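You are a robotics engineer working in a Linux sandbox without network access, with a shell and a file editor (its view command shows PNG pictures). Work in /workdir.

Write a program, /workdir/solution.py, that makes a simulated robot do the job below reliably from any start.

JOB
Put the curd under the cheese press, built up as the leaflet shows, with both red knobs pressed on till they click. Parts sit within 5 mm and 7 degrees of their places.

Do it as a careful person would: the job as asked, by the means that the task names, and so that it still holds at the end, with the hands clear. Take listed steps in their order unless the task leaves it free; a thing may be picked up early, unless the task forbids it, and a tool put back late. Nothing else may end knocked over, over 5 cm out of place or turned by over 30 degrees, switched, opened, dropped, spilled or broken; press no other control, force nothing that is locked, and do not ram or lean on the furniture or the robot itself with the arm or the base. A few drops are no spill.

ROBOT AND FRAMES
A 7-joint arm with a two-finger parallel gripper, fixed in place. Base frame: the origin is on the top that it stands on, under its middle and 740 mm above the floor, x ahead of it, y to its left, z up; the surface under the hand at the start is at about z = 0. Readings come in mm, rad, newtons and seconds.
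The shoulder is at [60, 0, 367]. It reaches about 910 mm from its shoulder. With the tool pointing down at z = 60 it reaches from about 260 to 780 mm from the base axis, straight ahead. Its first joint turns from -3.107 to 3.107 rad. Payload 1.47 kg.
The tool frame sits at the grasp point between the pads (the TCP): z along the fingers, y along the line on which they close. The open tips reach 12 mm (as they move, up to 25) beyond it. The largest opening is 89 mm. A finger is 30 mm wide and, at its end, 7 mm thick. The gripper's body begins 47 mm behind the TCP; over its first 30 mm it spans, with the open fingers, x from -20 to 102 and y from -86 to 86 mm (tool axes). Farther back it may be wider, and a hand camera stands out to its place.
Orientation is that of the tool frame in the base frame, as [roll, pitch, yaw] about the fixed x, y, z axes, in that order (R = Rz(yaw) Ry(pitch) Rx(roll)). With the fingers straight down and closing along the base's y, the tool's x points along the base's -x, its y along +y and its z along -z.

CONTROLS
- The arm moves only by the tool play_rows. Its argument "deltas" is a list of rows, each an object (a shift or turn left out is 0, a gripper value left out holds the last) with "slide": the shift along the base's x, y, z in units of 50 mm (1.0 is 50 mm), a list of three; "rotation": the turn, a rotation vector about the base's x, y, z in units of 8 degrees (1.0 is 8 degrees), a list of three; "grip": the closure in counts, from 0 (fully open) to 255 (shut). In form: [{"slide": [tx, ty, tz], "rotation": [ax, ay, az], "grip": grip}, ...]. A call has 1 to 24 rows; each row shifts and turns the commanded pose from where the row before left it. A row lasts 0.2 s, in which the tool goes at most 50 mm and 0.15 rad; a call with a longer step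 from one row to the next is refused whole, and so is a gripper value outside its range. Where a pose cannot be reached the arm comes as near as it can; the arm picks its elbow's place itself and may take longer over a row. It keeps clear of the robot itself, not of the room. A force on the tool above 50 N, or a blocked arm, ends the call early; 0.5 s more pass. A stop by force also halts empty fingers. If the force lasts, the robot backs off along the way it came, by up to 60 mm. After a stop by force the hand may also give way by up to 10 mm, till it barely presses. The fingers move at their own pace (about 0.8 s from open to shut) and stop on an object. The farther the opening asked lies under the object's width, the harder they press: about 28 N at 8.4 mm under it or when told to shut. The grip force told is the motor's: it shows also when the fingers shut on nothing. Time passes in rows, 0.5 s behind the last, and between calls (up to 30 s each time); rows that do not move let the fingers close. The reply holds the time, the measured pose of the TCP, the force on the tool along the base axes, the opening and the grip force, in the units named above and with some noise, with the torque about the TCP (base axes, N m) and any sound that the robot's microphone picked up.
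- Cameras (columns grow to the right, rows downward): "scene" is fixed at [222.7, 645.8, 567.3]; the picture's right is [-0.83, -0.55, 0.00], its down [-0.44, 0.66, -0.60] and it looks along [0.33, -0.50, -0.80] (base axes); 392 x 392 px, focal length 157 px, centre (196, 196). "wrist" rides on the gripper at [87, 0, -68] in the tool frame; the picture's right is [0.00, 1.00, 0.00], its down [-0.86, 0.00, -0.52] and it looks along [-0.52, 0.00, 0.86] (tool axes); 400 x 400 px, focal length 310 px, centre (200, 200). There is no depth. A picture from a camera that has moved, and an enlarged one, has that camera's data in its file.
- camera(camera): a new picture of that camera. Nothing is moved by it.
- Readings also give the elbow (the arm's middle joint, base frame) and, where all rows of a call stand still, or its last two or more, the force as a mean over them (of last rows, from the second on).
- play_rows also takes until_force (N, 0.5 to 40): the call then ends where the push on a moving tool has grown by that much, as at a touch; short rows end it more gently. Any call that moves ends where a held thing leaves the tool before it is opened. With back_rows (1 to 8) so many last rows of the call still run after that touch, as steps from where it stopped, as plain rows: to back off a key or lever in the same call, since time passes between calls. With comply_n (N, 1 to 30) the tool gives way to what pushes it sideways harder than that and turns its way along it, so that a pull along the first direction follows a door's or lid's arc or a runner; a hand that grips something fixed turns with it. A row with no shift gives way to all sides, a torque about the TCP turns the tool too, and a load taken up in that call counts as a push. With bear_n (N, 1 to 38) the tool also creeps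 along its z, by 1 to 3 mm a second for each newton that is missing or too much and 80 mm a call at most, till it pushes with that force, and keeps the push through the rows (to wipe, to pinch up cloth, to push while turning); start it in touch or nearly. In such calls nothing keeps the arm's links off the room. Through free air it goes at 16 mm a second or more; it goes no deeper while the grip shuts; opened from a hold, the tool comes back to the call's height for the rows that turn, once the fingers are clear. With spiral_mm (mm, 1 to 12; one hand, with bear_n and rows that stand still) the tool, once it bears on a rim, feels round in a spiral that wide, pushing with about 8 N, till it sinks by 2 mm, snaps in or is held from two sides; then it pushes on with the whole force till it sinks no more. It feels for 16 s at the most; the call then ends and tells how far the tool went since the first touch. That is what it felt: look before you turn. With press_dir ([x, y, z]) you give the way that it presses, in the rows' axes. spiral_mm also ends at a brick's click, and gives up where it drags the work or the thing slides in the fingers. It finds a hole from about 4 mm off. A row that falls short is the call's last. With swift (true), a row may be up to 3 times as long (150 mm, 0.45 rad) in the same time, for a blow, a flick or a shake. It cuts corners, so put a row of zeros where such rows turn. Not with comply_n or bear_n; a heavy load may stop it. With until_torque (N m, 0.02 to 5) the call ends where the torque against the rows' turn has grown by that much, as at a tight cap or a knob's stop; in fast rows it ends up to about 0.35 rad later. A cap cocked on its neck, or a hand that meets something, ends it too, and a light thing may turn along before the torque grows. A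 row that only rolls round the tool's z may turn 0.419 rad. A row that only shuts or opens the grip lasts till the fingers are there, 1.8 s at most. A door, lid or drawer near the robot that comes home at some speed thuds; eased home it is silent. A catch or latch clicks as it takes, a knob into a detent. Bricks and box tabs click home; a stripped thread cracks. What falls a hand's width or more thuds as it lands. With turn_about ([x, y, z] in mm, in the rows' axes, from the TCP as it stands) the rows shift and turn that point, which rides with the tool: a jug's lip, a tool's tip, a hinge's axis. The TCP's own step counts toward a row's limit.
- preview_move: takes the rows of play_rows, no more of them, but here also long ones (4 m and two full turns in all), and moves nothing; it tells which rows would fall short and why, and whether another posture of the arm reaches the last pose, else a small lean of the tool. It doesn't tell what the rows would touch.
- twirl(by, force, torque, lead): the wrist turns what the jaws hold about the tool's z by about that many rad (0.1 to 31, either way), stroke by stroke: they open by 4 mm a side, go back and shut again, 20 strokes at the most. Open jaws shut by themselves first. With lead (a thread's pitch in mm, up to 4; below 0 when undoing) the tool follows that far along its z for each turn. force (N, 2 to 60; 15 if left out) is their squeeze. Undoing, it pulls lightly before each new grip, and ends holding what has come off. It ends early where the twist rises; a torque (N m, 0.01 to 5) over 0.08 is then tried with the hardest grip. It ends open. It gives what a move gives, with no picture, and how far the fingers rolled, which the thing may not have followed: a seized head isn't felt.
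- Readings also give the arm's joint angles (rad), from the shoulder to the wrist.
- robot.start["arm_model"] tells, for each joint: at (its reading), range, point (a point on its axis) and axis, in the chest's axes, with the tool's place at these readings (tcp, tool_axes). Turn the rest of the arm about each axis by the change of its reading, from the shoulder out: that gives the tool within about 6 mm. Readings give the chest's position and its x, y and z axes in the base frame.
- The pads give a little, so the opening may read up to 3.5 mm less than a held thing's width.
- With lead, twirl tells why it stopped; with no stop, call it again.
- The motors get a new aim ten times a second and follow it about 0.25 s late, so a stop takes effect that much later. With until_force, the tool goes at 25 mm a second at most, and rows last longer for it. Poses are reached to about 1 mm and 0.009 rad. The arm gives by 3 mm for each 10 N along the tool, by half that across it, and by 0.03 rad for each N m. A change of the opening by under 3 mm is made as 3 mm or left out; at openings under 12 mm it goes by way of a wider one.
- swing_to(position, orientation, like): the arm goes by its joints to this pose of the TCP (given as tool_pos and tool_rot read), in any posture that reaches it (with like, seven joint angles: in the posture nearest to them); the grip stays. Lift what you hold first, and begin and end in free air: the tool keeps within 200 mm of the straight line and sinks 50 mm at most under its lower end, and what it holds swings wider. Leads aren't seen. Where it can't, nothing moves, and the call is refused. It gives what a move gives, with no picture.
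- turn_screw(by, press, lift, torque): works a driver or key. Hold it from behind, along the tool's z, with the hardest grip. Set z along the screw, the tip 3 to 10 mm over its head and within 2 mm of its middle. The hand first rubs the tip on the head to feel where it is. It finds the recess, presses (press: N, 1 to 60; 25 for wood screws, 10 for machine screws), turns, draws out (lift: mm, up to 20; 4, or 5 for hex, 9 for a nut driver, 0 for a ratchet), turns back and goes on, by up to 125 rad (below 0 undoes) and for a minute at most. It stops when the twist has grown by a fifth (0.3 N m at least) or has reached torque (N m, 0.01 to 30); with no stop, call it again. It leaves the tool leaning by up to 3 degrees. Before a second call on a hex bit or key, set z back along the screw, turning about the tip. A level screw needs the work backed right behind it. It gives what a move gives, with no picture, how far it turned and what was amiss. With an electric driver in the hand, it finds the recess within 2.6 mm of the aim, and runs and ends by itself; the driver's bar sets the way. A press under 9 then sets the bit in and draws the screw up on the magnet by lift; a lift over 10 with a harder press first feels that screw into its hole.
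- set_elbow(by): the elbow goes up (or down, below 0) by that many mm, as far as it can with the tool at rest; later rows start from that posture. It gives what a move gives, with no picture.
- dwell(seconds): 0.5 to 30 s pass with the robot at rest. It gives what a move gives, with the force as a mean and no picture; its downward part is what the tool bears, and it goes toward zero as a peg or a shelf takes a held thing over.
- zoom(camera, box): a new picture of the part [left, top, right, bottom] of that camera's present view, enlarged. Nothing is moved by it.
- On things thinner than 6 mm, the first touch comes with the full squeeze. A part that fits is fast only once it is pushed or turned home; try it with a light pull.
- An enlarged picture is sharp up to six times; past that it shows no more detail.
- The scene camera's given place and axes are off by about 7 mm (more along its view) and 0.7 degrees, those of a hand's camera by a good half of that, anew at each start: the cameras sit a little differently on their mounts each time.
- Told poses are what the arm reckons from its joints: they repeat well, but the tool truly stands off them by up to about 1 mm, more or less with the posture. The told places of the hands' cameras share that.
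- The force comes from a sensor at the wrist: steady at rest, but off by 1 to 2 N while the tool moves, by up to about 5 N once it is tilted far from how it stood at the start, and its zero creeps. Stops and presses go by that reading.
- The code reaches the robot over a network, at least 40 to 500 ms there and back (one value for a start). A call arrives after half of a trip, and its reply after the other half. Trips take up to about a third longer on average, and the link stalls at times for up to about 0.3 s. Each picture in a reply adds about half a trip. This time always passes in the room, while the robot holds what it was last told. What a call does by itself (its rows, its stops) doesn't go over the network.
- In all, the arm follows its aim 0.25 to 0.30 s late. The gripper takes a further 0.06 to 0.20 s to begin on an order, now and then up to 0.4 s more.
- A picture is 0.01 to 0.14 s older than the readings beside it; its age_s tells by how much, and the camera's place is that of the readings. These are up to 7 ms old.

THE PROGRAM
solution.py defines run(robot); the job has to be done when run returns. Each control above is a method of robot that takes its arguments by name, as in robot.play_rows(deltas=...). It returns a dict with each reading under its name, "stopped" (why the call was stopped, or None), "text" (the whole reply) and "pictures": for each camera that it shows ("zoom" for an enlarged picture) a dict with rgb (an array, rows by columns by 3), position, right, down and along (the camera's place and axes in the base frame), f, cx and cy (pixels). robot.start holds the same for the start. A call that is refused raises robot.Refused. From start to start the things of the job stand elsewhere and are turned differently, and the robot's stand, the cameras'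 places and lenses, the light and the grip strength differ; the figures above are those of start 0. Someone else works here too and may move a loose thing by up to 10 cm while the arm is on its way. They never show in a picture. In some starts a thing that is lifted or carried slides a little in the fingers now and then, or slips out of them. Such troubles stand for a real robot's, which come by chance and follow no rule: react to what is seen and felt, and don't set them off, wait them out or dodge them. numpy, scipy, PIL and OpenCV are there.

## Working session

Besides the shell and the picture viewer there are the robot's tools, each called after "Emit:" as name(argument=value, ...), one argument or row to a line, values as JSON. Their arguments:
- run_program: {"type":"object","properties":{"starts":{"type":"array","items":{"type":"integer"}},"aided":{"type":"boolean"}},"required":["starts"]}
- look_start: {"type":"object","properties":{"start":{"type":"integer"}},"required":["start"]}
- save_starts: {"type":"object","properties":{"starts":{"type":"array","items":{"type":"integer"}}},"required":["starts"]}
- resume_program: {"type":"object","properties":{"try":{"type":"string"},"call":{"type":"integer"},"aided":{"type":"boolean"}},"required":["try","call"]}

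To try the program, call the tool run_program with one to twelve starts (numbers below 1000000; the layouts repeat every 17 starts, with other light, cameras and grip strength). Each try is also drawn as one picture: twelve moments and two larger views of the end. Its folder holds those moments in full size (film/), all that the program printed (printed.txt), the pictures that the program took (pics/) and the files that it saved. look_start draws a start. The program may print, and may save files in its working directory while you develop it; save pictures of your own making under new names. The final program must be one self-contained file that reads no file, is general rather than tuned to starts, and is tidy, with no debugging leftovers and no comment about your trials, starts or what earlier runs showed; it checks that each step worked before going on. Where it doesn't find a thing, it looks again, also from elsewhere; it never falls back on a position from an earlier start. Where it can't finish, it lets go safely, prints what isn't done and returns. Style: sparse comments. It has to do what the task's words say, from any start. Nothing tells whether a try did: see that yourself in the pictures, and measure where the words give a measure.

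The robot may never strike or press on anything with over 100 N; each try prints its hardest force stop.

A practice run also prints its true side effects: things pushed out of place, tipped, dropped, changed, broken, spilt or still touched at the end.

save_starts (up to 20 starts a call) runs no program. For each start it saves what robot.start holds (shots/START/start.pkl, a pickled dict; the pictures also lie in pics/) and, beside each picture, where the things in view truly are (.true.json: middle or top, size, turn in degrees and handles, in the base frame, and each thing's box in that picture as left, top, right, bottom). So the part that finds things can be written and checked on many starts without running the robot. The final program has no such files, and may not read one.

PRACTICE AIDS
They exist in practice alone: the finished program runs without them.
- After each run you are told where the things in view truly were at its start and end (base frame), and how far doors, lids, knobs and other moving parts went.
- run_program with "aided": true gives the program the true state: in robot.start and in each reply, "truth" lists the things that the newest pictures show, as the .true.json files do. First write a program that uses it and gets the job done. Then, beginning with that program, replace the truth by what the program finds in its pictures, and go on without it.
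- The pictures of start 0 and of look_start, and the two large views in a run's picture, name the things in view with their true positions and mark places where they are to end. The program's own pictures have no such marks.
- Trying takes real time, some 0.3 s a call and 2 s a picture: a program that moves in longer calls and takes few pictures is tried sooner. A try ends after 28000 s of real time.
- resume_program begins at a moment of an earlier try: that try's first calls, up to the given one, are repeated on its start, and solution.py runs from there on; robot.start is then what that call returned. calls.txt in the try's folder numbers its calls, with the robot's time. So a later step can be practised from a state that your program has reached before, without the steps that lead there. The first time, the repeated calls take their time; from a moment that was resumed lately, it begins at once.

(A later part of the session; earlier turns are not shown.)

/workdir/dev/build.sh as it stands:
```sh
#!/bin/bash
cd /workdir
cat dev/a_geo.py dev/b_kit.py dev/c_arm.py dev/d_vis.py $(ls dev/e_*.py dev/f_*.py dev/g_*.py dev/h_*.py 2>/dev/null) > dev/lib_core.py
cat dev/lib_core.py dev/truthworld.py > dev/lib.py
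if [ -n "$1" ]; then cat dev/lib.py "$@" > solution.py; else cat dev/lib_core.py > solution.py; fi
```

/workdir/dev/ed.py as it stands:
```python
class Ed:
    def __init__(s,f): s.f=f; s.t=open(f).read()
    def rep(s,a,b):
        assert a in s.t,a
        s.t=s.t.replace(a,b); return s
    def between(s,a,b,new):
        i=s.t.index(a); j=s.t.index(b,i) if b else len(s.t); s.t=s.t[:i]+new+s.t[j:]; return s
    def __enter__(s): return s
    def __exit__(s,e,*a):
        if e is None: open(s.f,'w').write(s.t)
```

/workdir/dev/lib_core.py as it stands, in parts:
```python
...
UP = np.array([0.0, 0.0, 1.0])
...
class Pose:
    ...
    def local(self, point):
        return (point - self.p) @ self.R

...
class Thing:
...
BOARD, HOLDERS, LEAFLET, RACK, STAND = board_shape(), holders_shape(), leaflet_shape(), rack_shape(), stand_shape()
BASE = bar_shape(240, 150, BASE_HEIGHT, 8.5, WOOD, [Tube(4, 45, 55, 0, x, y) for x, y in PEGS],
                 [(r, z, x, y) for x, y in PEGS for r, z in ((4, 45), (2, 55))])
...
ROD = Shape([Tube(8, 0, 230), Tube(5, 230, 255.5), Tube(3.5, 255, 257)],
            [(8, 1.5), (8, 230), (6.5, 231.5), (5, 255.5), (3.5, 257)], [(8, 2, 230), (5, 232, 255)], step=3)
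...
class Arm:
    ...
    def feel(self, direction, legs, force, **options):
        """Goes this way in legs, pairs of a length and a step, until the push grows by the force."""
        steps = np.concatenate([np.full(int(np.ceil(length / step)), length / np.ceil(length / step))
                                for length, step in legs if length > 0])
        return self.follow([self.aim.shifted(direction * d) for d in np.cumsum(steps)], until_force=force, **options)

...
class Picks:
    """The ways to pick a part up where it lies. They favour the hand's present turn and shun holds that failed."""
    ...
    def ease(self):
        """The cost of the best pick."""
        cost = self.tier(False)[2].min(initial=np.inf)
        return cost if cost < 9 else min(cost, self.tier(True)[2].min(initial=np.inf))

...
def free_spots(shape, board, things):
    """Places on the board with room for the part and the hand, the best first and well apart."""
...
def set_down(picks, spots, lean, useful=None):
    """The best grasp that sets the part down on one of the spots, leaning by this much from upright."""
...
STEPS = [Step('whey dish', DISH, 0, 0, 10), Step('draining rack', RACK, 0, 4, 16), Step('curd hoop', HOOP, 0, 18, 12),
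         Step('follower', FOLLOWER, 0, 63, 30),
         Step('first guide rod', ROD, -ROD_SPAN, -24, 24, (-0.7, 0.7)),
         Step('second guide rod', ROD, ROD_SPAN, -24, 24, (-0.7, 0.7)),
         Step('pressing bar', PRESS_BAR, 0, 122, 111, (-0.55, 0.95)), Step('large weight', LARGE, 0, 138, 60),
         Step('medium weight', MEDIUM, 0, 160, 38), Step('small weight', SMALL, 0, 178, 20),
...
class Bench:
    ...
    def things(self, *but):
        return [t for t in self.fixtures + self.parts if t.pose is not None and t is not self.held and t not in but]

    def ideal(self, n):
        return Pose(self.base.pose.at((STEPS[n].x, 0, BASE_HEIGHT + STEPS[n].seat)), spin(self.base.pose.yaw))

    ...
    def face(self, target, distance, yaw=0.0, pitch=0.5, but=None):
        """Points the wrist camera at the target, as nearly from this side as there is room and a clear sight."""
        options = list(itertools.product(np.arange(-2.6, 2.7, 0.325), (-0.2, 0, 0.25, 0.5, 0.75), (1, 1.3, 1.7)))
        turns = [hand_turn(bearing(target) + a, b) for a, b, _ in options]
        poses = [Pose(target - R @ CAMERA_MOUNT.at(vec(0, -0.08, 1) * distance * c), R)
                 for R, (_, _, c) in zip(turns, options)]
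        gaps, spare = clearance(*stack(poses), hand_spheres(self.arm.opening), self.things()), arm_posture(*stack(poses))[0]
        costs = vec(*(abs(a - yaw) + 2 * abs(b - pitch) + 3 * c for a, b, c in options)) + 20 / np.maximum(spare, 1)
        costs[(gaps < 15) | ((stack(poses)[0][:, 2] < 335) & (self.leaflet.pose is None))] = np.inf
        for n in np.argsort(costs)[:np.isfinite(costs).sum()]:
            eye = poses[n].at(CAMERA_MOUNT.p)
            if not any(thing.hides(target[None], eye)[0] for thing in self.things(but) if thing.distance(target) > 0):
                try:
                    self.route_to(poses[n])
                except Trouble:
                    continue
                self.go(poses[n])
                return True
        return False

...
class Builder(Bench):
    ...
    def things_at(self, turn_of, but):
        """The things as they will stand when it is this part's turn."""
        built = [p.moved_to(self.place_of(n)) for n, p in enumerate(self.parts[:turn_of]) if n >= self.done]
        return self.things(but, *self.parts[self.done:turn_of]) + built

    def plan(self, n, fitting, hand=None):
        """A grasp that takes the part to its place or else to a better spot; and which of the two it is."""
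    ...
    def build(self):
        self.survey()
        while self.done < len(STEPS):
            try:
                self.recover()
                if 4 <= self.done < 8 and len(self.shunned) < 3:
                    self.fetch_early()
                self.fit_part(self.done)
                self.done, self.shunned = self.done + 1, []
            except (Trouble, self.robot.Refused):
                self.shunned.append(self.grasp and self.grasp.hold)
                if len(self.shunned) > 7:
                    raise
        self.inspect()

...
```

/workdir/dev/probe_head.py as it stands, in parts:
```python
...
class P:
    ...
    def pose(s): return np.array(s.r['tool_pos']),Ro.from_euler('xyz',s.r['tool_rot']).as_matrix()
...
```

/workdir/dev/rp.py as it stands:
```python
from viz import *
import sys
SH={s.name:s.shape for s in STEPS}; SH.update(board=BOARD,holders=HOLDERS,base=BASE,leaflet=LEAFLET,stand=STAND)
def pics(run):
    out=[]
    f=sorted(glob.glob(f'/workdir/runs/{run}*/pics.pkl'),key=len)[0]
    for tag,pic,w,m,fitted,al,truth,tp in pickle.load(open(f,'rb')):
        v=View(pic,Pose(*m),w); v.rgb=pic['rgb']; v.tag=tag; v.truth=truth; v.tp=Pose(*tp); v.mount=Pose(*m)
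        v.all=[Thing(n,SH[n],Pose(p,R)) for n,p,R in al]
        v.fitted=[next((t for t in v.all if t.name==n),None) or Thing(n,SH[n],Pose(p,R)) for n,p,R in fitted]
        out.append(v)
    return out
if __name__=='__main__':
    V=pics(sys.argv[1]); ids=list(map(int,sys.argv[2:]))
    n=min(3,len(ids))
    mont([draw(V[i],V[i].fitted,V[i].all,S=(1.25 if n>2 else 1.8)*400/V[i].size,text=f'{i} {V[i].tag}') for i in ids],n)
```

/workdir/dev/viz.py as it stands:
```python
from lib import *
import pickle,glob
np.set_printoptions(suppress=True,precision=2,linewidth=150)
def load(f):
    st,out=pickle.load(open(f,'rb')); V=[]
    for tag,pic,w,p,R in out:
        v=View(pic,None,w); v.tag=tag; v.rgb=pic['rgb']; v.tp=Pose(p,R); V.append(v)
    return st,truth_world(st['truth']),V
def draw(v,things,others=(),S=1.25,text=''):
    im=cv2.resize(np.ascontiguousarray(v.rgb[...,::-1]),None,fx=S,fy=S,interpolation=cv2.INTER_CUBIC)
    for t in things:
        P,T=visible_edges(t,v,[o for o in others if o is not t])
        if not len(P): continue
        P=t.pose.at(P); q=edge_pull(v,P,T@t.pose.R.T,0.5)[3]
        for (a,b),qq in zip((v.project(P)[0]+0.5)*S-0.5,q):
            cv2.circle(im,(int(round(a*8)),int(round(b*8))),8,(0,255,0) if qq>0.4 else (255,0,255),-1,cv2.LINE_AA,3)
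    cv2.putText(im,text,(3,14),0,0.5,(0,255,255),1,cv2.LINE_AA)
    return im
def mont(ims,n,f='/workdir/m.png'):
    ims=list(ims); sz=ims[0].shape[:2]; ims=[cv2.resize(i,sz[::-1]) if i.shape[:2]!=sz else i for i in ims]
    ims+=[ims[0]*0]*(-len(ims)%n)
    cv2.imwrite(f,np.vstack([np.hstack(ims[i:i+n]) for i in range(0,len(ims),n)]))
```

Emit:
run_program(
  starts=[68,70,73,81],
  aided=true,
)

```text
start 68: the program ran to its end; ended at 351 s after 242 calls; force stops 0; side effects: none; picture: runs/026_start68/film.png
truly, at the start (base frame, mm): cheese press base middle [378.0, 384.0, 42.0], turned 90.0 degrees; guide rod middle [312.0, 180.0, 143.0], turned 90.0 degrees; guide rod middle [315.0, 590.0, 143.0], turned 90.0 degrees; whey dish middle [270.0, 74.0, 23.0], turned 80.0 degrees; draining rack middle [574.0, 68.0, 27.0], turned -1.0 degrees; curd hoop middle [409.0, 93.0, 52.0], turned 3.0 degrees; press follower middle [523.0, 292.0, 44.0], turned -105.0 degrees; pressing bar middle [421.0, 719.0, 62.0], turned 180.0 degrees; large iron weight middle [492.0, 628.0, 25.0], turned 90.0 degrees; medium iron weight middle [492.0, 543.0, 23.0], turned 90.0 degrees; small iron weight middle [301.0, 645.0, 22.0], turned 142.0 degrees; top tie bar middle [569.0, 533.0, 31.0], turned 90.0 degrees; rod end knob middle [328.0, 540.0, 24.0], turned 178.0 degrees; rod end knob middle [515.0, 427.0, 24.0], turned 159.0 degrees; cheese press leaflet middle [132.0, 395.0, 133.0], turned 89.0 degrees
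truly, at the end (base frame, mm): cheese press base middle [378.0, 384.0, 42.0], turned 90.0 degrees; guide rod middle [377.0, 289.0, 164.0], turned 91.0 degrees; guide rod middle [379.0, 480.0, 164.0], turned 146.0 degrees; whey dish middle [269.0, 74.0, 23.0], turned 80.0 degrees; draining rack middle [574.0, 68.0, 27.0], turned -1.0 degrees; curd hoop middle [409.0, 93.0, 52.0], turned 3.0 degrees; press follower middle [539.0, 298.0, 44.0], turned -104.0 degrees; pressing bar middle [421.0, 719.0, 62.0], turned 180.0 degrees; large iron weight middle [492.0, 628.0, 25.0], turned 90.0 degrees; medium iron weight middle [492.0, 543.0, 23.0], turned 90.0 degrees; small iron weight middle [301.0, 645.0, 22.0], turned 142.0 degrees; top tie bar middle [569.0, 533.0, 31.0], turned 90.0 degrees; rod end knob middle [328.0, 540.0, 24.0], turned 178.0 degrees; rod end knob middle [515.0, 427.0, 24.0], turned 159.0 degrees; cheese press leaflet middle [132.0, 395.0, 133.0], turned 89.0 degrees; dairy board middle [438.0, 384.0, 17.0], turned 90.0 degrees
DROP first guide rod f0.46 from [-186.0, 51.0, 85.0] to [([-187.0, 53.0, 143.0], 0), ([205.0, 65.0, 143.0], 0)]
DROP second guide rod f0.75 from [99.0, 4.0, 85.0] to [([-96.0, 1.0, 164.0], 0), ([-35.0, -53.0, 67.0], 90)]
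FAILED at 6 SystemError('rods done') []
off 332/t14 375/y89 299 212 1 1 clicks 0

start 70: the program ran to its end; ended at 397 s after 278 calls; force stops 0; side effects: none; picture: runs/026_start70/film.png
truly, at the start (base frame, mm): cheese press base middle [506.0, -105.0, 42.0], turned 134.0 degrees; guide rod middle [603.0, -297.0, 143.0], turned 134.0 degrees; guide rod middle [317.0, -3.0, 143.0], turned 134.0 degrees; whey dish middle [716.0, -396.0, 24.0], turned -13.0 degrees; draining rack middle [832.0, -273.0, 27.0], turned 121.0 degrees; curd hoop middle [729.0, -136.0, 52.0], turned 138.0 degrees; press follower middle [656.0, -12.0, 44.0], turned 4.0 degrees; pressing bar middle [301.0, 163.0, 62.0], turned -136.0 degrees; large iron weight middle [433.0, 122.0, 25.0], turned -179.0 degrees; medium iron weight middle [355.0, 75.0, 23.0], turned 64.0 degrees; small iron weight middle [591.0, -241.0, 22.0], turned 27.0 degrees; top tie bar middle [537.0, 135.0, 31.0], turned 134.0 degrees; rod end knob middle [279.0, 239.0, 16.0], turned 89.0 degrees; rod end knob middle [577.0, 158.0, 16.0], turned 146.0 degrees; dairy board middle [549.0, -63.0, 17.0], turned 134.0 degrees
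truly, at the end (base frame, mm): cheese press base middle [506.0, -105.0, 42.0], turned 134.0 degrees; guide rod middle [573.0, -173.0, 164.0], turned -94.0 degrees; guide rod middle [440.0, -36.0, 164.0], turned -35.0 degrees; draining rack middle [832.0, -273.0, 27.0], turned 121.0 degrees; curd hoop middle [729.0, -136.0, 52.0], turned 138.0 degrees; press follower middle [656.0, -12.0, 44.0], turned 4.0 degrees; pressing bar middle [301.0, 163.0, 62.0], turned -136.0 degrees; large iron weight middle [433.0, 122.0, 25.0], turned -179.0 degrees; medium iron weight middle [355.0, 75.0, 23.0], turned 64.0 degrees; top tie bar middle [537.0, 135.0, 31.0], turned 134.0 degrees; rod end knob middle [279.0, 239.0, 16.0], turned 89.0 degrees; rod end knob middle [577.0, 158.0, 16.0], turned 146.0 degrees; dairy board middle [549.0, -63.0, 17.0], turned 134.0 degrees; cheese press leaflet middle [328.0, -301.0, 133.0], turned 123.0 degrees
DROP first guide rod f0.39 from [-200.0, 60.0, 82.0] to [([-314.0, 159.0, 16.0], 94), ([205.0, 64.0, 143.0], 0)]
DROP second guide rod f0.78 from [101.0, 2.0, 84.0] to [([-95.0, -0.0, 164.0], 0), ([-25.0, -56.0, 67.0], 90)]
FAILED at 6 SystemError('rods done') []
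off 362 370/y-13 234 207 1 1 clicks 0

start 73: the program ran to its end; ended at 320 s after 230 calls; force stops 0; side effects: none; picture: runs/026_start73/film.png
truly, at the start (base frame, mm): cheese press base middle [402.0, 379.0, 42.0], turned 90.0 degrees; guide rod middle [336.0, 174.0, 143.0], turned 90.0 degrees; guide rod middle [338.0, 584.0, 143.0], turned 90.0 degrees; whey dish middle [420.0, 59.0, 24.0], turned 170.0 degrees; draining rack middle [603.0, 42.0, 27.0], turned 107.0 degrees; curd hoop middle [481.0, 183.0, 52.0], turned 90.0 degrees; press follower middle [600.0, 285.0, 44.0], turned -106.0 degrees; pressing bar middle [444.0, 713.0, 62.0], turned 180.0 degrees; large iron weight middle [515.0, 623.0, 25.0], turned 90.0 degrees; medium iron weight middle [515.0, 538.0, 23.0], turned 90.0 degrees; small iron weight middle [537.0, 475.0, 22.0], turned -84.0 degrees; top tie bar middle [593.0, 528.0, 31.0], turned 90.0 degrees; rod end knob middle [399.0, 529.0, 24.0], turned 77.0 degrees; rod end knob middle [525.0, 398.0, 24.0], turned 159.0 degrees; dairy board middle [462.0, 378.0, 17.0], turned 90.0 degrees
truly, at the end (base frame, mm): cheese press base middle [402.0, 379.0, 42.0], turned 90.0 degrees; guide rod middle [402.0, 284.0, 164.0], turned 160.0 degrees; guide rod middle [403.0, 474.0, 164.0], turned -150.0 degrees; whey dish middle [420.0, 59.0, 24.0], turned 170.0 degrees; draining rack middle [603.0, 42.0, 27.0], turned 107.0 degrees; curd hoop middle [481.0, 183.0, 52.0], turned 90.0 degrees; press follower middle [600.0, 285.0, 44.0], turned -106.0 degrees; pressing bar middle [444.0, 713.0, 62.0], turned 180.0 degrees; large iron weight middle [515.0, 623.0, 25.0], turned 90.0 degrees; medium iron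 weight middle [515.0, 538.0, 23.0], turned 90.0 degrees; small iron weight middle [537.0, 475.0, 22.0], turned -84.0 degrees; top tie bar middle [593.0, 528.0, 31.0], turned 90.0 degrees; rod end knob middle [402.0, 531.0, 24.0], turned 78.0 degrees; rod end knob middle [525.0, 398.0, 24.0], turned 159.0 degrees; dairy board middle [462.0, 378.0, 17.0], turned 90.0 degrees; cheese press leaflet middle [131.0, 431.0, 133.0], turned 104.0 degrees
DROP first guide rod f0.80 from [-101.0, 3.0, 85.0] to [([47.0, 18.0, 67.0], 90), ([205.0, 66.0, 143.0], 0)]
DROP second guide rod f0.62 from [139.0, 21.0, 85.0] to [([-95.0, -0.0, 164.0], 0), ([139.0, 23.0, 143.0], 0)]
FAILED at 6 SystemError('rods done') []
off 324 395/y17 220 244 1 1 clicks 0

start 81: the program ran to its end; ended at 150 s after 94 calls; force stops 0; side effects: none; picture: runs/026_start81/film.png
truly, at the start (base frame, mm): cheese press base middle [335.0, 400.0, 42.0], turned 90.0 degrees; guide rod middle [270.0, 195.0, 143.0], turned 90.0 degrees; guide rod middle [270.0, 605.0, 143.0], turned 90.0 degrees; whey dish middle [312.0, 37.0, 24.0], turned -129.0 degrees; draining rack middle [494.0, 1.0, 25.0], turned 124.0 degrees; curd hoop middle [415.0, 205.0, 52.0], turned 90.0 degrees; press follower middle [535.0, 198.0, 44.0], turned 89.0 degrees; pressing bar middle [375.0, 735.0, 62.0], turned -180.0 degrees; large iron weight middle [349.0, 606.0, 25.0], turned 101.0 degrees; medium iron weight middle [447.0, 560.0, 23.0], turned 90.0 degrees; small iron weight middle [574.0, 341.0, 8.0], turned -109.0 degrees; top tie bar middle [525.0, 550.0, 31.0], turned 90.0 degrees; rod end knob middle [460.0, 469.0, 24.0], turned -64.0 degrees; rod end knob middle [194.0, 643.0, 10.0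], turned -7.0 degrees
truly, at the end (base frame, mm): cheese press base middle [335.0, 400.0, 42.0], turned 90.0 degrees; guide rod middle [452.0, 301.0, 22.0], turned 127.0 degrees; guide rod middle [270.0, 605.0, 143.0], turned 90.0 degrees; whey dish middle [312.0, 37.0, 24.0], turned -129.0 degrees; draining rack middle [494.0, 1.0, 25.0], turned 124.0 degrees; curd hoop middle [415.0, 205.0, 52.0], turned 90.0 degrees; press follower middle [535.0, 198.0, 44.0], turned 89.0 degrees; pressing bar middle [375.0, 735.0, 62.0], turned -180.0 degrees; large iron weight middle [349.0, 606.0, 25.0], turned 101.0 degrees; medium iron weight middle [447.0, 560.0, 23.0], turned 90.0 degrees; small iron weight middle [574.0, 341.0, 8.0], turned -109.0 degrees; top tie bar middle [525.0, 550.0, 31.0], turned 90.0 degrees; rod end knob middle [460.0, 469.0, 24.0], turned -64.0 degrees; rod end knob middle [194.0, 643.0, 10.0], turned -7.0 degrees; dairy board middle [395.0, 400.0, 17.0], turned 90.0 degrees
DROP first guide rod f0.73 from [-116.0, 11.0, 84.0] to [([-99.0, -117.0, 22.0], 90), ([205.0, 64.0, 143.0], 0)]
FAILED at 4 SystemError('gave up seeking') ['4:there is no way to tak']
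off 367 433/t15/y34 220 304 clicks 0
```

```bash
cd /workdir/dev; sed -n '3,14p' ../runs/026_start81/log.txt | cut -c1-170; cat > t_b.py <<'E'
from rp import *
import time
def builder(run,n=None):
    S=pickle.load(open(f'/workdir/runs/{run}/states.pkl','rb')); s=S[max(k for k in S if n is None or k<=n)]
    b=Builder.__new__(Builder); b.mount=Pose(*s['mount']); b.held=None; b.shunned=[]
    b.board,b.holders,b.base,b.leaflet=(Thing(*a) for a in (('board', BOARD), ('holders', HOLDERS), ('base', BASE), ('leaflet', LEAFLET)))
    b.fixtures=[Thing('stand', STAND, Pose()), b.board, b.holders, b.base, b.leaflet]; b.parts=[Thing(s.name,s.shape) for s in STEPS]
    D={t.name:t for t in b.fixtures+b.parts}
    for a,p,R in s['things']: D[a].pose=Pose(p,R)
    b.done=s['done']; b.moved={D[a] for a in s['moved']}
    return b
if __name__=='__main__':
    b=builder('026_start81'); part=b.parts[4]; print(part.pose.p,part.pose.axis)
    for built in (0,1):
        if built:
            for k in range(4): b.parts[k].pose=b.ideal(k)
        picks=Picks(part,b.things(part)); print('ease',picks.ease())
        spots=free_spots(ROD,b.board,b.things(part)+b.things_at(4,part)); print([b.board.pose.local(s).round() for s in spots])
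        g=set_down(picks,spots,np.pi/2); print('any',g and g.cost)
        t0=time.time()
        try: g,d=b.plan(4,True); print(g.cost,d,time.time()-t0)
        except Trouble as e: print(e,time.time()-t0); b=builder('026_start81'); part=b.parts[4]
E
python t_b.py
```

```text
 105.9 survey mount [-1.2  1.4  7.9] [] [('draining rac', [-399.0, -158.0, 24.0], 15), ('first knob', [69.0, -125.0, 24.0], 0), ('second knob', [244.0, 141.0, 10.0], 180)
 105.9 PICK first guide rod #59
 116.5   confirm True pic3 like 0.76 err[-0.1 -0.2 -0.8] tilt 0.1/0
 119.3   steer 1 [-0.4 -0.5  0.3] rot [-0.1 -0.1 -0.1]
 125.0   picked #71 direct=True cost 4 pitch -15 aside 0 width 15.7 force [ 0.1  0.1 -1.3]
 129.9    # 75 dwell  {'heard': 'thud'} F [0.2, 0.0, -0.2] w 59.2
 134.4 DROP first guide rod f0.73 from [-116.0, 11.0, 84.0] to [([-99.0, -117.0, 22.0], 90), ([205.0, 64.0, 143.0], 0)]
 134.4   TROUBLE #78 left the tool ['insert', 'carry', 'go', 'check']
 134.4   SEEK first guide rod
 148.6   confirm True pic5 like 0.57 err[ 1.5  0.7 -2.9] tilt 91.2/90
 148.6   found first guide rod [453.5 301.7  19.1]
 148.6 PICK first guide rod #92
[352.05 222.83  21.77] [ 0.79  0.61 -0.02]
ease 10.314448837055853
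[array([ -72., -142.,    0.]), array([ -24., -166.,    0.]), array([-312.,  -82.,    0.]), array([-288., -154.,    0.]), array([-108., -178.,    0.]), array([   0., -118.,    0.]), array([-168.,   14.,    0.]), array([-324., -190.,    0.])]
any None
there is no way to take it 0.47174739837646484
ease 10.314448837055853
[array([-360., -190.,    0.]), array([-276., -178.,    0.]), array([-216., -178.,    0.]), array([-156., -178.,    0.]), array([-324., -154.,    0.]), array([-216., -106.,    0.]), array([-276., -118.,    0.]), array([-360., -118.,    0.])]
any 14.2598872794059
14.2598872794059 False 6.612043380737305
```

```bash
cd /workdir/dev; cat > e1.py <<'E'
from ed import Ed
with Ed('h_job.py') as e:
    e.rep('''        except Trouble:
            arm.feel(-UP, [(max(10.0''','''        except (Trouble, self.robot.Refused):
            arm.feel(-UP, [(max(10.0''')
E
PYTHONPATH=. python e1.py; ./build.sh; cat > lint.py <<'E'
import re,ast,collections
s=open('/workdir/dev/lib_core.py').read(); t=ast.parse(s); c=collections.Counter(re.findall(r'\w+',s))
for n in ast.walk(t):
    if isinstance(n,(ast.FunctionDef,ast.ClassDef)) and c[n.name]<2 and not n.name.startswith('__'): print('unused',n.name)
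    if isinstance(n,ast.Name) and isinstance(n.ctx,ast.Store) and c[n.id]<2: print('unused',n.id)
    if isinstance(n,ast.Attribute) and isinstance(n.ctx,ast.Store) and len(re.findall(r'\.'+n.attr+r'\b',s))<2: print('unused attr',n.attr)
    if isinstance(n,ast.FunctionDef):
        st={x.id for x in ast.walk(n) if isinstance(x,ast.Name) and isinstance(x.ctx,ast.Store)}|{a.arg for a in n.args.args}; ld={x.id for x in ast.walk(n) if isinstance(x,ast.Name) and isinstance(x.ctx,ast.Load)}
        if st-ld-{'_','self'}: print('unused local',n.name,st-ld-{'_','self'})
print([(i+1,len(l)) for i,l in enumerate(s.split('\n')) if len(l)>120], s.count('\n'), '\n\n\n\n' in s)
E
python lint.py; ./build.sh dev/z_dev.py
```

```text
unused run
unused local fit_part {'attempt'}
unused attr aside
[(150, 123), (295, 121), (508, 121), (676, 121), (796, 121), (803, 124), (934, 121), (980, 126), (981, 122), (1056, 122), (1083, 124), (1162, 124), (1312, 123), (1323, 124), (1447, 125), (1556, 124), (1668, 127), (1831, 122)] 1831 False
```

Emit:
run_program(
  starts=[69,71,77,79,80,82,83,84,86,90,92,94],
  aided=true,
)

```text
start 69: the program ran to its end; ended at 690 s after 485 calls; force stops 0; side effects: none; picture: runs/027_start69/film.png
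truly, at the start (base frame, mm): cheese press base middle [407.0, 355.0, 42.0], turned 90.0 degrees; guide rod middle [342.0, 150.0, 143.0], turned 90.0 degrees; guide rod middle [342.0, 560.0, 143.0], turned 90.0 degrees; whey dish middle [341.0, 16.0, 24.0], turned -151.0 degrees; draining rack middle [531.0, -9.0, 27.0], turned 84.0 degrees; curd hoop middle [487.0, 160.0, 52.0], turned 90.0 degrees; press follower middle [621.0, 209.0, 44.0], turned 3.0 degrees; pressing bar middle [447.0, 690.0, 62.0], turned -180.0 degrees; large iron weight middle [519.0, 600.0, 25.0], turned 90.0 degrees; medium iron weight middle [519.0, 515.0, 23.0], turned 90.0 degrees; small iron weight middle [624.0, 289.0, 22.0], turned 64.0 degrees; top tie bar middle [597.0, 505.0, 31.0], turned 90.0 degrees; cheese press leaflet middle [147.0, 354.0, 133.0], turned 88.0 degrees; dairy board middle [467.0, 355.0, 17.0], turned 90.0 degrees
truly, at the end (base frame, mm): cheese press base middle [407.0, 355.0, 42.0], turned 90.0 degrees; guide rod middle [406.0, 450.0, 164.0], turned 79.0 degrees; whey dish middle [406.0, 355.0, 69.0], turned -95.0 degrees; draining rack middle [407.0, 356.0, 76.0], turned 90.0 degrees; curd hoop middle [408.0, 356.0, 114.0], turned 99.0 degrees; press follower middle [409.0, 356.0, 151.0], turned 28.0 degrees; pressing bar middle [407.0, 356.0, 219.0], turned -90.0 degrees; large iron weight middle [407.0, 356.0, 208.0], turned 98.0 degrees; medium iron weight middle [407.0, 355.0, 228.0], turned 28.0 degrees; small iron weight middle [408.0, 356.0, 245.0], turned 83.0 degrees; top tie bar middle [406.0, 354.0, 274.0], turned -90.0 degrees; rod end knob middle [406.0, 450.0, 291.0], turned 81.0 degrees; rod end knob middle [407.0, 260.0, 291.0],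 turned -177.0 degrees
done 13 None
off 1 1 2 2 1 1 1 1 0 1 2 1 1 clicks 2

start 71: the program ran to its end; ended at 874 s after 582 calls; force stops 0; side effects: none; picture: runs/027_start71/film.png
truly, at the start (base frame, mm): cheese press base middle [335.0, 300.0, 42.0], turned 90.0 degrees; guide rod middle [270.0, 95.0, 143.0], turned 90.0 degrees; guide rod middle [270.0, 505.0, 143.0], turned 90.0 degrees; whey dish middle [279.0, -13.0, 24.0], turned 121.0 degrees; draining rack middle [496.0, -57.0, 27.0], turned -10.0 degrees; curd hoop middle [415.0, 105.0, 52.0], turned 90.0 degrees; press follower middle [530.0, 65.0, 44.0], turned 88.0 degrees; pressing bar middle [375.0, 635.0, 62.0], turned -180.0 degrees; large iron weight middle [366.0, 559.0, 25.0], turned -106.0 degrees; medium iron weight middle [455.0, 202.0, 23.0], turned -70.0 degrees; small iron weight middle [383.0, 470.0, 22.0], turned 57.0 degrees; top tie bar middle [525.0, 450.0, 31.0], turned 90.0 degrees; rod end knob middle [219.0, 570.0, 13.0], turned 91.0 degrees; rod end knob middle [450.0, 375.0, 24.0], turned -64.0 degrees; cheese press leaflet middle [122.0, 378.0, 133.0], turned 95.0 degrees
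truly, at the end (base frame, mm): cheese press base middle [335.0, 300.0, 42.0], turned 90.0 degrees; guide rod middle [334.0, 395.0, 164.0], turned 76.0 degrees; whey dish middle [333.0, 301.0, 69.0], turned -175.0 degrees; draining rack middle [334.0, 302.0, 76.0], turned 90.0 degrees; curd hoop middle [335.0, 300.0, 114.0], turned 122.0 degrees; press follower middle [335.0, 301.0, 151.0], turned 127.0 degrees; pressing bar middle [336.0, 300.0, 219.0], turned 90.0 degrees; large iron weight middle [336.0, 300.0, 208.0], turned -117.0 degrees; medium iron weight middle [335.0, 301.0, 228.0], turned -49.0 degrees; small iron weight middle [335.0, 300.0, 245.0], turned 33.0 degrees; top tie bar middle [335.0, 299.0, 274.0], turned 90.0 degrees; rod end knob middle [334.0, 395.0, 291.0], turned -89.0 degrees; rod end knob middle [335.0, 205.0, 291.0], turned -116.0 degrees
done 13 ['12:there is no way to tak']
off 2 2 0 1 1 1 1 1 1 0 1 1 1 clicks 2

start 77: the program ran to its end; ended at 849 s after 622 calls; force stops 0; side effects: press knob1 on the floor; picture: runs/027_start77/film.png
truly, at the start (base frame, mm): cheese press base middle [349.0, 292.0, 42.0], turned 89.0 degrees; guide rod middle [281.0, 88.0, 143.0], turned 89.0 degrees; guide rod middle [287.0, 498.0, 143.0], turned 89.0 degrees; whey dish middle [270.0, -84.0, 24.0], turned -79.0 degrees; draining rack middle [470.0, -68.0, 27.0], turned 68.0 degrees; curd hoop middle [483.0, 80.0, 52.0], turned 2.0 degrees; press follower middle [540.0, 200.0, 44.0], turned 1.0 degrees; pressing bar middle [393.0, 626.0, 62.0], turned 179.0 degrees; large iron weight middle [464.0, 535.0, 25.0], turned 89.0 degrees; medium iron weight middle [463.0, 450.0, 23.0], turned 89.0 degrees;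 small iron weight middle [493.0, 337.0, 22.0], turned 87.0 degrees; top tie bar middle [541.0, 439.0, 31.0], turned 89.0 degrees; rod end knob middle [344.0, 469.0, 24.0], turned -89.0 degrees; rod end knob middle [392.0, 680.0, 24.0], turned 55.0 degrees; dairy board middle [409.0, 291.0, 17.0], turned 89.0 degrees; cheese press leaflet middle [94.0, 363.0, 133.0], turned 96.0 degrees
truly, at the end (base frame, mm): cheese press base middle [349.0, 292.0, 42.0], turned 89.0 degrees; guide rod middle [348.0, 197.0, 164.0], turned 102.0 degrees; guide rod middle [350.0, 387.0, 164.0], turned 77.0 degrees; whey dish middle [350.0, 292.0, 69.0], turned -10.0 degrees; draining rack middle [349.0, 292.0, 76.0], turned 89.0 degrees; curd hoop middle [349.0, 291.0, 114.0], turned 37.0 degrees; press follower middle [350.0, 292.0, 151.0], turned 23.0 degrees; pressing bar middle [350.0, 293.0, 219.0], turned 89.0 degrees; large iron weight middle [350.0, 293.0, 208.0], turned 82.0 degrees; medium iron weight middle [350.0, 293.0, 228.0], turned 87.0 degrees; small iron weight middle [350.0, 294.0, 245.0], turned 110.0 degrees; top tie bar middle [349.0, 293.0, 274.0], turned 89.0 degrees; rod end knob middle [348.0, 197.0, 291.0], turned 142.0 degrees; rod end knob middle [588.0, 958.0, -727.0], turned -63.0 degrees; dairy board middle [409.0, 291.0, 17.0], turned 89.0 degrees; cheese press leaflet middle [94.0, 363.0, 133.0], turned 96.0 degrees
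FAILED at 12 SystemError('gave up seeking') ['12:stopped in row 6: the ', '12:it was not found', '12:it was not found']
off 1 0 1 1 1 1 1 1 1 2 1 1 clicks 1

start 79: the program ran to its end; ended at 938 s after 588 calls; force stops 0; side effects: none; picture: runs/027_start79/film.png
truly, at the start (base frame, mm): cheese press base middle [522.0, 101.0, 42.0], turned 135.0 degrees; guide rod middle [620.0, -91.0, 143.0], turned 135.0 degrees; guide rod middle [332.0, 201.0, 143.0], turned 135.0 degrees; whey dish middle [692.0, -232.0, 22.0], turned -26.0 degrees; draining rack middle [796.0, -97.0, 27.0], turned -14.0 degrees; curd hoop middle [670.0, -15.0, 52.0], turned -130.0 degrees; press follower middle [758.0, 66.0, 44.0], turned -44.0 degrees; pressing bar middle [316.0, 367.0, 62.0], turned -135.0 degrees; large iron weight middle [430.0, 354.0, 25.0], turned 135.0 degrees; medium iron weight middle [493.0, 316.0, 23.0], turned 134.0 degrees; small iron weight middle [375.0, 305.0, 22.0], turned -163.0 degrees; top tie bar middle [552.0, 341.0, 31.0], turned 135.0 degrees; rod end knob middle [292.0, 476.0, 10.0], turned 59.0 degrees; rod end knob middle [451.0, 256.0, 24.0], turned -79.0 degrees; cheese press leaflet middle [415.0, -87.0, 133.0], turned 138.0 degrees; dairy board middle [565.0, 143.0, 17.0], turned 135.0 degrees
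truly, at the end (base frame, mm): cheese press base middle [522.0, 101.0, 42.0], turned 135.0 degrees; guide rod middle [589.0, 33.0, 164.0], turned 147.0 degrees; guide rod middle [456.0, 168.0, 164.0], turned 121.0 degrees; whey dish middle [521.0, 99.0, 69.0], turned 90.0 degrees; draining rack middle [523.0, 99.0, 76.0], turned -45.0 degrees; curd hoop middle [523.0, 101.0, 114.0], turned -101.0 degrees; press follower middle [524.0, 100.0, 151.0], turned -37.0 degrees; pressing bar middle [523.0, 100.0, 219.0], turned 134.0 degrees; large iron weight middle [523.0, 100.0, 208.0], turned 133.0 degrees; medium iron weight middle [523.0, 100.0, 228.0], turned 111.0 degrees; small iron weight middle [524.0, 100.0, 245.0], turned 165.0 degrees; top tie bar middle [522.0, 100.0, 274.0], turned 134.0 degrees; rod end knob middle [456.0, 168.0, 291.0], turned 31.0 degrees; rod end knob middle [589.0, 32.0, 291.0], turned 116.0 degrees
done 13 ['0:the fingers missed it']
off 2 2 1 2 1 1 1 1 1 2 1 1 1 clicks 2

start 80: the program ran to its end; ended at 788 s after 513 calls; force stops 0; side effects: none; picture: runs/027_start80/film.png
truly, at the start (base frame, mm): cheese press base middle [300.0, 372.0, 42.0], turned 91.0 degrees; guide rod middle [240.0, 165.0, 143.0], turned 91.0 degrees; guide rod middle [230.0, 575.0, 143.0], turned 91.0 degrees; whey dish middle [296.0, -8.0, 24.0], turned -146.0 degrees; draining rack middle [490.0, 44.0, 27.0], turned -168.0 degrees; curd hoop middle [506.0, 209.0, 52.0], turned 19.0 degrees; press follower middle [497.0, 346.0, 44.0], turned -129.0 degrees; pressing bar middle [332.0, 708.0, 62.0], turned -179.0 degrees; large iron weight middle [398.0, 633.0, 25.0], turned 66.0 degrees; medium iron weight middle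 [408.0, 535.0, 23.0], turned 91.0 degrees; small iron weight middle [271.0, 594.0, 22.0], turned 0.0 degrees; top tie bar middle [486.0, 527.0, 31.0], turned 91.0 degrees; rod end knob middle [487.0, 690.0, 24.0], turned 60.0 degrees; rod end knob middle [283.0, 778.0, 10.0], turned 159.0 degrees; cheese press leaflet middle [33.0, 438.0, 133.0], turned 97.0 degrees; dairy board middle [360.0, 373.0, 17.0], turned 91.0 degrees
truly, at the end (base frame, mm): cheese press base middle [300.0, 372.0, 42.0], turned 91.0 degrees; guide rod middle [298.0, 467.0, 164.0], turned 80.0 degrees; whey dish middle [300.0, 372.0, 69.0], turned -101.0 degrees; draining rack middle [301.0, 373.0, 76.0], turned -89.0 degrees; curd hoop middle [300.0, 373.0, 114.0], turned 46.0 degrees; press follower middle [300.0, 374.0, 151.0], turned -110.0 degrees; pressing bar middle [301.0, 373.0, 219.0], turned 91.0 degrees; large iron weight middle [301.0, 373.0, 208.0], turned 76.0 degrees; medium iron weight middle [300.0, 373.0, 228.0], turned 151.0 degrees; small iron weight middle [301.0, 373.0, 245.0], turned -118.0 degrees; top tie bar middle [300.0, 372.0, 274.0], turned 91.0 degrees; rod end knob middle [298.0, 467.0, 291.0], turned -101.0 degrees; rod end knob middle [302.0, 277.0, 291.0], turned -94.0 degrees
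done 13 None
off 0 1 1 2 1 1 1 1 1 1 0 1 1 clicks 2

start 82: the program ran to its end; ended at 988 s after 570 calls; force stops 0; side effects: none; picture: runs/027_start82/film.png
truly, at the start (base frame, mm): cheese press base middle [389.0, 350.0, 42.0], turned 89.0 degrees; guide rod middle [322.0, 145.0, 143.0], turned 89.0 degrees; guide rod middle [326.0, 555.0, 143.0], turned 89.0 degrees; whey dish middle [279.0, 24.0, 23.0], turned -86.0 degrees; draining rack middle [542.0, -24.0, 27.0], turned 158.0 degrees; curd hoop middle [468.0, 154.0, 52.0], turned 89.0 degrees; press follower middle [621.0, 154.0, 41.0], turned -57.0 degrees; pressing bar middle [433.0, 684.0, 62.0], turned 179.0 degrees; large iron weight middle [514.0, 567.0, 25.0], turned 35.0 degrees; medium iron weight middle [513.0, 279.0, 23.0], turned -90.0 degrees; small iron weight middle [509.0, 374.0, 22.0], turned -158.0 degrees; top tie bar middle [581.0, 498.0, 31.0], turned 89.0 degrees; rod end knob middle [409.0, 754.0, 16.0], turned -142.0 degrees; rod end knob middle [442.0, 499.0, 24.0], turned -81.0 degrees; dairy board middle [449.0, 349.0, 17.0], turned 89.0 degrees
truly, at the end (base frame, mm): cheese press base middle [389.0, 350.0, 42.0], turned 89.0 degrees; guide rod middle [390.0, 445.0, 164.0], turned 77.0 degrees; whey dish middle [389.0, 350.0, 69.0], turned -96.0 degrees; draining rack middle [391.0, 351.0, 76.0], turned -91.0 degrees; curd hoop middle [390.0, 350.0, 114.0], turned 116.0 degrees; press follower middle [390.0, 350.0, 151.0], turned -8.0 degrees; pressing bar middle [390.0, 351.0, 219.0], turned -91.0 degrees; large iron weight middle [391.0, 351.0, 208.0], turned 76.0 degrees; medium iron weight middle [391.0, 351.0, 228.0], turned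 -74.0 degrees; small iron weight middle [391.0, 351.0, 245.0], turned -137.0 degrees; top tie bar middle [389.0, 350.0, 274.0], turned -90.0 degrees; rod end knob middle [390.0, 445.0, 291.0], turned 144.0 degrees; rod end knob middle [388.0, 255.0, 291.0], turned -125.0 degrees
done 13 None
off 0 2 1 1 1 1 1 2 2 2 0 1 1 clicks 2

start 83: the program ran to its end; ended at 1851 s after 1203 calls; force stops 0; side effects: none; picture: runs/027_start83/film.png
truly, at the start (base frame, mm): cheese press base middle [350.0, -335.0, 42.0], turned 0.0 degrees; guide rod middle [145.0, -270.0, 143.0], turned 0.0 degrees; guide rod middle [555.0, -270.0, 143.0], turned 0.0 degrees; whey dish middle [11.0, -276.0, 24.0], turned 135.0 degrees; draining rack middle [-3.0, -530.0, 27.0], turned 149.0 degrees; curd hoop middle [305.0, -473.0, 52.0], turned 3.0 degrees; press follower middle [149.0, -545.0, 44.0], turned -175.0 degrees; pressing bar middle [685.0, -375.0, 62.0], turned 90.0 degrees; large iron weight middle [564.0, -454.0, 25.0], turned -48.0 degrees; medium iron weight middle [510.0, -317.0, 23.0], turned 178.0 degrees; small iron weight middle [601.0, -228.0, 18.0], turned -167.0 degrees; top tie bar middle [500.0, -525.0, 31.0], turned 0.0 degrees; rod end knob middle [784.0, -358.0, 10.0], turned 151.0 degrees; rod end knob middle [762.0, -304.0, 13.0], turned -79.0 degrees
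truly, at the end (base frame, mm): cheese press base middle [350.0, -335.0, 42.0], turned 0.0 degrees; guide rod middle [263.0, -329.0, 164.0], turned 15.0 degrees; guide rod middle [453.0, -327.0, 164.0], turned -15.0 degrees; whey dish middle [352.0, -334.0, 69.0], turned -158.0 degrees; draining rack middle [350.0, -335.0, 76.0], turned 180.0 degrees; curd hoop middle [348.0, -334.0, 114.0], turned 18.0 degrees; press follower middle [349.0, -332.0, 151.0], turned -144.0 degrees; pressing bar middle [360.0, -327.0, 219.0], turned 1.0 degrees; large iron weight middle [360.0, -326.0, 208.0], turned -38.0 degrees; medium iron weight middle [361.0, -326.0, 228.0], turned 121.0 degrees; small iron weight middle [361.0, -326.0, 245.0], turned -168.0 degrees; top tie bar middle [366.0, -321.0, 274.0], turned 1.0 degrees; rod end knob middle [119.0, -313.0, 27.0], turned 174.0 degrees; rod end knob middle [762.0, -304.0, 13.0], turned -79.0 degrees; dairy board middle [350.0, -395.0, 17.0], turned 0.0 degrees; cheese press leaflet middle [449.0, -84.0, 133.0], turned -3.0 degrees
FAILED at 11 Trouble('it did not click') ['11:it does not go in', '11:it did not click', '11:it does not go in', '11:it did not click', '11:it did not click', '11:it did not click', '11:it did not click', '11:it did not click']
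off 2 0 2 3 10/t5 11/t6 13 13 14 14 21/t3 clicks 0

start 84: the program ran to its end; ended at 992 s after 623 calls; force stops 0; side effects: none; picture: runs/027_start84/film.png
truly, at the start (base frame, mm): cheese press base middle [440.0, 14.0, 42.0], turned 47.0 degrees; guide rod middle [252.0, -90.0, 143.0], turned 47.0 degrees; guide rod middle [534.0, 208.0, 143.0], turned 47.0 degrees; whey dish middle [186.0, -144.0, 24.0], turned 55.0 degrees; draining rack middle [265.0, -284.0, 27.0], turned -144.0 degrees; curd hoop middle [354.0, -163.0, 52.0], turned -42.0 degrees; press follower middle [475.0, -207.0, 44.0], turned -24.0 degrees; pressing bar middle [700.0, 230.0, 62.0], turned 137.0 degrees; large iron weight middle [698.0, 126.0, 25.0], turned 162.0 degrees; medium iron weight middle [540.0, -134.0, 23.0], turned 176.0 degrees; small iron weight middle [616.0, 167.0, 22.0], turned 101.0 degrees; top tie bar middle [681.0, -7.0, 31.0], turned 47.0 degrees; rod end knob middle [303.0, -76.0, 24.0], turned -20.0 degrees; rod end knob middle [590.0, 221.0, 24.0], turned 27.0 degrees; dairy board middle [484.0, -27.0, 17.0], turned 47.0 degrees
truly, at the end (base frame, mm): cheese press base middle [440.0, 14.0, 42.0], turned 47.0 degrees; guide rod middle [374.0, -55.0, 164.0], turned 62.0 degrees; guide rod middle [505.0, 83.0, 164.0], turned 34.0 degrees; whey dish middle [439.0, 13.0, 69.0], turned 94.0 degrees; draining rack middle [440.0, 14.0, 76.0], turned -133.0 degrees; curd hoop middle [440.0, 14.0, 114.0], turned -3.0 degrees; press follower middle [441.0, 14.0, 151.0], turned 5.0 degrees; pressing bar middle [440.0, 14.0, 219.0], turned 47.0 degrees; large iron weight middle [441.0, 14.0, 208.0], turned 138.0 degrees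; medium iron weight middle [441.0, 14.0, 228.0], turned -166.0 degrees; small iron weight middle [440.0, 15.0, 245.0], turned 87.0 degrees; top tie bar middle [440.0, 14.0, 274.0], turned 46.0 degrees; rod end knob middle [302.0, -79.0, 24.0], turned -21.0 degrees; rod end knob middle [374.0, -55.0, 291.0], turned -65.0 degrees; dairy board middle [484.0, -27.0, 17.0], turned 47.0 degrees; cheese press leaflet middle [347.0, 284.0, 133.0], turned 37.0 degrees
FAILED at 12 Trouble('no free way for the arm') ['12:no free way for the ar', '12:no free way for the ar', '12:no free way for the ar', '12:no free way for the ar', '12:no free way for the ar', '12:no free way for the ar', '12:no free way for the ar', '12:no free way for the ar']
off 1 0 0 1 1 1 0 1 1 1 0 1 clicks 1

start 86: the program ran to its end; ended at 768 s after 487 calls; force stops 0; side effects: none; picture: runs/027_start86/film.png
truly, at the start (base frame, mm): cheese press base middle [407.0, 355.0, 42.0], turned 90.0 degrees; guide rod middle [342.0, 150.0, 143.0], turned 90.0 degrees; guide rod middle [342.0, 560.0, 143.0], turned 90.0 degrees; whey dish middle [341.0, 16.0, 24.0], turned -151.0 degrees; draining rack middle [531.0, -9.0, 27.0], turned 84.0 degrees; curd hoop middle [487.0, 160.0, 52.0], turned 90.0 degrees; press follower middle [621.0, 209.0, 44.0], turned 3.0 degrees; pressing bar middle [447.0, 690.0, 62.0], turned -180.0 degrees; large iron weight middle [519.0, 600.0, 25.0], turned 90.0 degrees; medium iron weight middle [519.0, 515.0, 23.0], turned 90.0 degrees; small iron weight middle [624.0, 289.0, 22.0], turned 64.0 degrees; top tie bar middle [597.0, 505.0, 31.0], turned 90.0 degrees; rod end knob middle [313.0, 627.0, 24.0], turned 67.0 degrees; rod end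 knob middle [369.0, 636.0, 24.0], turned -165.0 degrees
truly, at the end (base frame, mm): cheese press base middle [407.0, 355.0, 42.0], turned 90.0 degrees; guide rod middle [407.0, 260.0, 164.0], turned 99.0 degrees; guide rod middle [407.0, 450.0, 164.0], turned 79.0 degrees; whey dish middle [406.0, 356.0, 69.0], turned -94.0 degrees; draining rack middle [407.0, 356.0, 76.0], turned 90.0 degrees; curd hoop middle [407.0, 355.0, 114.0], turned 101.0 degrees; press follower middle [408.0, 357.0, 151.0], turned 29.0 degrees; pressing bar middle [407.0, 356.0, 219.0], turned -90.0 degrees; large iron weight middle [407.0, 356.0, 208.0], turned 98.0 degrees; medium iron weight middle [408.0, 356.0, 228.0], turned 162.0 degrees; small iron weight middle [407.0, 356.0, 245.0], turned 84.0 degrees; top tie bar middle [407.0, 355.0, 274.0], turned -90.0 degrees; rod end knob middle [407.0, 450.0, 291.0], turned 96.0 degrees; rod end knob middle [407.0, 260.0, 291.0], turned -176.0 degrees
done 13 None
off 1 1 0 2 1 1 1 1 1 1 0 1 1 clicks 2

start 90: the program ran to its end; ended at 832 s after 558 calls; force stops 0; side effects: none; picture: runs/027_start90/film.png
truly, at the start (base frame, mm): cheese press base middle [402.0, 379.0, 42.0], turned 90.0 degrees; guide rod middle [336.0, 174.0, 143.0], turned 90.0 degrees; guide rod middle [338.0, 584.0, 143.0], turned 90.0 degrees; whey dish middle [420.0, 59.0, 24.0], turned 170.0 degrees; draining rack middle [603.0, 42.0, 27.0], turned 107.0 degrees; curd hoop middle [481.0, 183.0, 52.0], turned 90.0 degrees; press follower middle [600.0, 285.0, 44.0], turned -106.0 degrees; pressing bar middle [444.0, 713.0, 62.0], turned 180.0 degrees; large iron weight middle [515.0, 623.0, 25.0], turned 90.0 degrees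; medium iron weight middle [515.0, 538.0, 23.0], turned 90.0 degrees; small iron weight middle [537.0, 475.0, 22.0], turned -84.0 degrees; top tie bar middle [593.0, 528.0, 31.0], turned 90.0 degrees; rod end knob middle [399.0, 529.0, 24.0], turned 77.0 degrees; rod end knob middle [525.0, 398.0, 24.0], turned 159.0 degrees; dairy board middle [462.0, 378.0, 17.0], turned 90.0 degrees
truly, at the end (base frame, mm): cheese press base middle [402.0, 379.0, 42.0], turned 90.0 degrees; whey dish middle [402.0, 379.0, 69.0], turned -167.0 degrees; draining rack middle [402.0, 379.0, 76.0], turned -90.0 degrees; curd hoop middle [402.0, 378.0, 114.0], turned 99.0 degrees; press follower middle [402.0, 378.0, 151.0], turned -86.0 degrees; pressing bar middle [402.0, 380.0, 219.0], turned -90.0 degrees; large iron weight middle [402.0, 379.0, 208.0], turned -6.0 degrees; medium iron weight middle [402.0, 379.0, 228.0], turned 29.0 degrees; small iron weight middle [403.0, 379.0, 245.0], turned -60.0 degrees; top tie bar middle [402.0, 379.0, 274.0], turned -90.0 degrees; rod end knob middle [402.0, 473.0, 291.0], turned 70.0 degrees; rod end knob middle [401.0, 284.0, 291.0], turned 93.0 degrees
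done 13 ['9:stopped in row 4: the ']
off 0 0 1 1 1 1 1 0 0 1 0 1 1 clicks 2

start 92: the program ran to its end; ended at 799 s after 545 calls; force stops 0; side effects: none; picture: runs/027_start92/film.png
truly, at the start (base frame, mm): cheese press base middle [365.0, -338.0, 42.0], turned 2.0 degrees; guide rod middle [158.0, -281.0, 143.0], turned 2.0 degrees; guide rod middle [568.0, -265.0, 143.0], turned 2.0 degrees; whey dish middle [30.0, -232.0, 20.0], turned 109.0 degrees; draining rack middle [32.0, -412.0, 27.0], turned -39.0 degrees; curd hoop middle [174.0, -425.0, 52.0], turned 2.0 degrees; press follower middle [274.0, -522.0, 44.0], turned -92.0 degrees; pressing bar middle [702.0, -365.0, 62.0], turned 92.0 degrees; large iron weight middle [776.0, -414.0, 20.0], turned -176.0 degrees; medium iron weight middle [530.0, -444.0, 23.0], turned 2.0 degrees; small iron weight middle [445.0, -447.0, 22.0], turned 2.0 degrees; top tie bar middle [523.0, -522.0, 31.0], turned 2.0 degrees; rod end knob middle [554.0, -315.0, 24.0], turned 77.0 degrees; rod end knob middle [593.0, -382.0, 24.0], turned -155.0 degrees; dairy board middle [368.0, -398.0, 17.0], turned 2.0 degrees; cheese press leaflet middle [480.0, -82.0, 133.0], turned -8.0 degrees
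truly, at the end (base frame, mm): cheese press base middle [366.0, -338.0, 42.0], turned 2.0 degrees; guide rod middle [270.0, -342.0, 164.0], turned 15.0 degrees; guide rod middle [460.0, -334.0, 164.0], turned 20.0 degrees; whey dish middle [367.0, -337.0, 69.0], turned -165.0 degrees; draining rack middle [367.0, -339.0, 76.0], turned 2.0 degrees; curd hoop middle [366.0, -339.0, 114.0], turned 32.0 degrees; press follower middle [366.0, -340.0, 151.0], turned -72.0 degrees; pressing bar middle [366.0, -339.0, 219.0], turned 2.0 degrees; large iron weight middle [367.0, -340.0, 208.0], turned -105.0 degrees; medium iron weight middle [367.0, -339.0, 228.0], turned 33.0 degrees; small iron weight middle [367.0, -340.0, 245.0], turned 33.0 degrees; top tie bar middle [366.0, -338.0, 274.0], turned -178.0 degrees; rod end knob middle [460.0, -334.0, 291.0], turned 129.0 degrees; rod end knob middle [270.0, -342.0, 291.0], turned 62.0 degrees
done 13 ['8:the fingers met someth']
off 1 1 1 2 1 1 1 2 1 2 0 1 1 clicks 2

start 94: the program ran to its end; ended at 762 s after 477 calls; force stops 0; side effects: none; picture: runs/027_start94/film.png
truly, at the start (base frame, mm): cheese press base middle [349.0, 292.0, 42.0], turned 89.0 degrees; guide rod middle [281.0, 88.0, 143.0], turned 89.0 degrees; guide rod middle [287.0, 498.0, 143.0], turned 89.0 degrees; whey dish middle [270.0, -84.0, 24.0], turned -79.0 degrees; draining rack middle [470.0, -68.0, 27.0], turned 68.0 degrees; curd hoop middle [483.0, 80.0, 52.0], turned 2.0 degrees; press follower middle [540.0, 200.0, 44.0], turned 1.0 degrees; pressing bar middle [393.0, 626.0, 62.0], turned 179.0 degrees; large iron weight middle [464.0, 535.0, 25.0], turned 89.0 degrees; medium iron weight middle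 [463.0, 450.0, 23.0], turned 89.0 degrees; small iron weight middle [493.0, 337.0, 22.0], turned 87.0 degrees; top tie bar middle [541.0, 439.0, 31.0], turned 89.0 degrees; rod end knob middle [344.0, 469.0, 24.0], turned -89.0 degrees; rod end knob middle [392.0, 680.0, 24.0], turned 55.0 degrees; dairy board middle [409.0, 291.0, 17.0], turned 89.0 degrees
truly, at the end (base frame, mm): cheese press base middle [349.0, 292.0, 42.0], turned 89.0 degrees; guide rod middle [350.0, 387.0, 164.0], turned 76.0 degrees; whey dish middle [350.0, 292.0, 69.0], turned -11.0 degrees; draining rack middle [349.0, 293.0, 76.0], turned 89.0 degrees; curd hoop middle [349.0, 293.0, 114.0], turned 36.0 degrees; press follower middle [349.0, 294.0, 151.0], turned 23.0 degrees; pressing bar middle [350.0, 293.0, 219.0], turned 89.0 degrees; large iron weight middle [350.0, 293.0, 208.0], turned 82.0 degrees; medium iron weight middle [350.0, 294.0, 228.0], turned 87.0 degrees; small iron weight middle [349.0, 293.0, 245.0], turned 110.0 degrees; top tie bar middle [348.0, 291.0, 274.0], turned 89.0 degrees; rod end knob middle [347.0, 197.0, 291.0], turned 142.0 degrees; rod end knob middle [350.0, 387.0, 291.0], turned -31.0 degrees
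done 13 None
off 1 1 1 2 1 1 1 1 2 1 2 1 1 clicks 2
```

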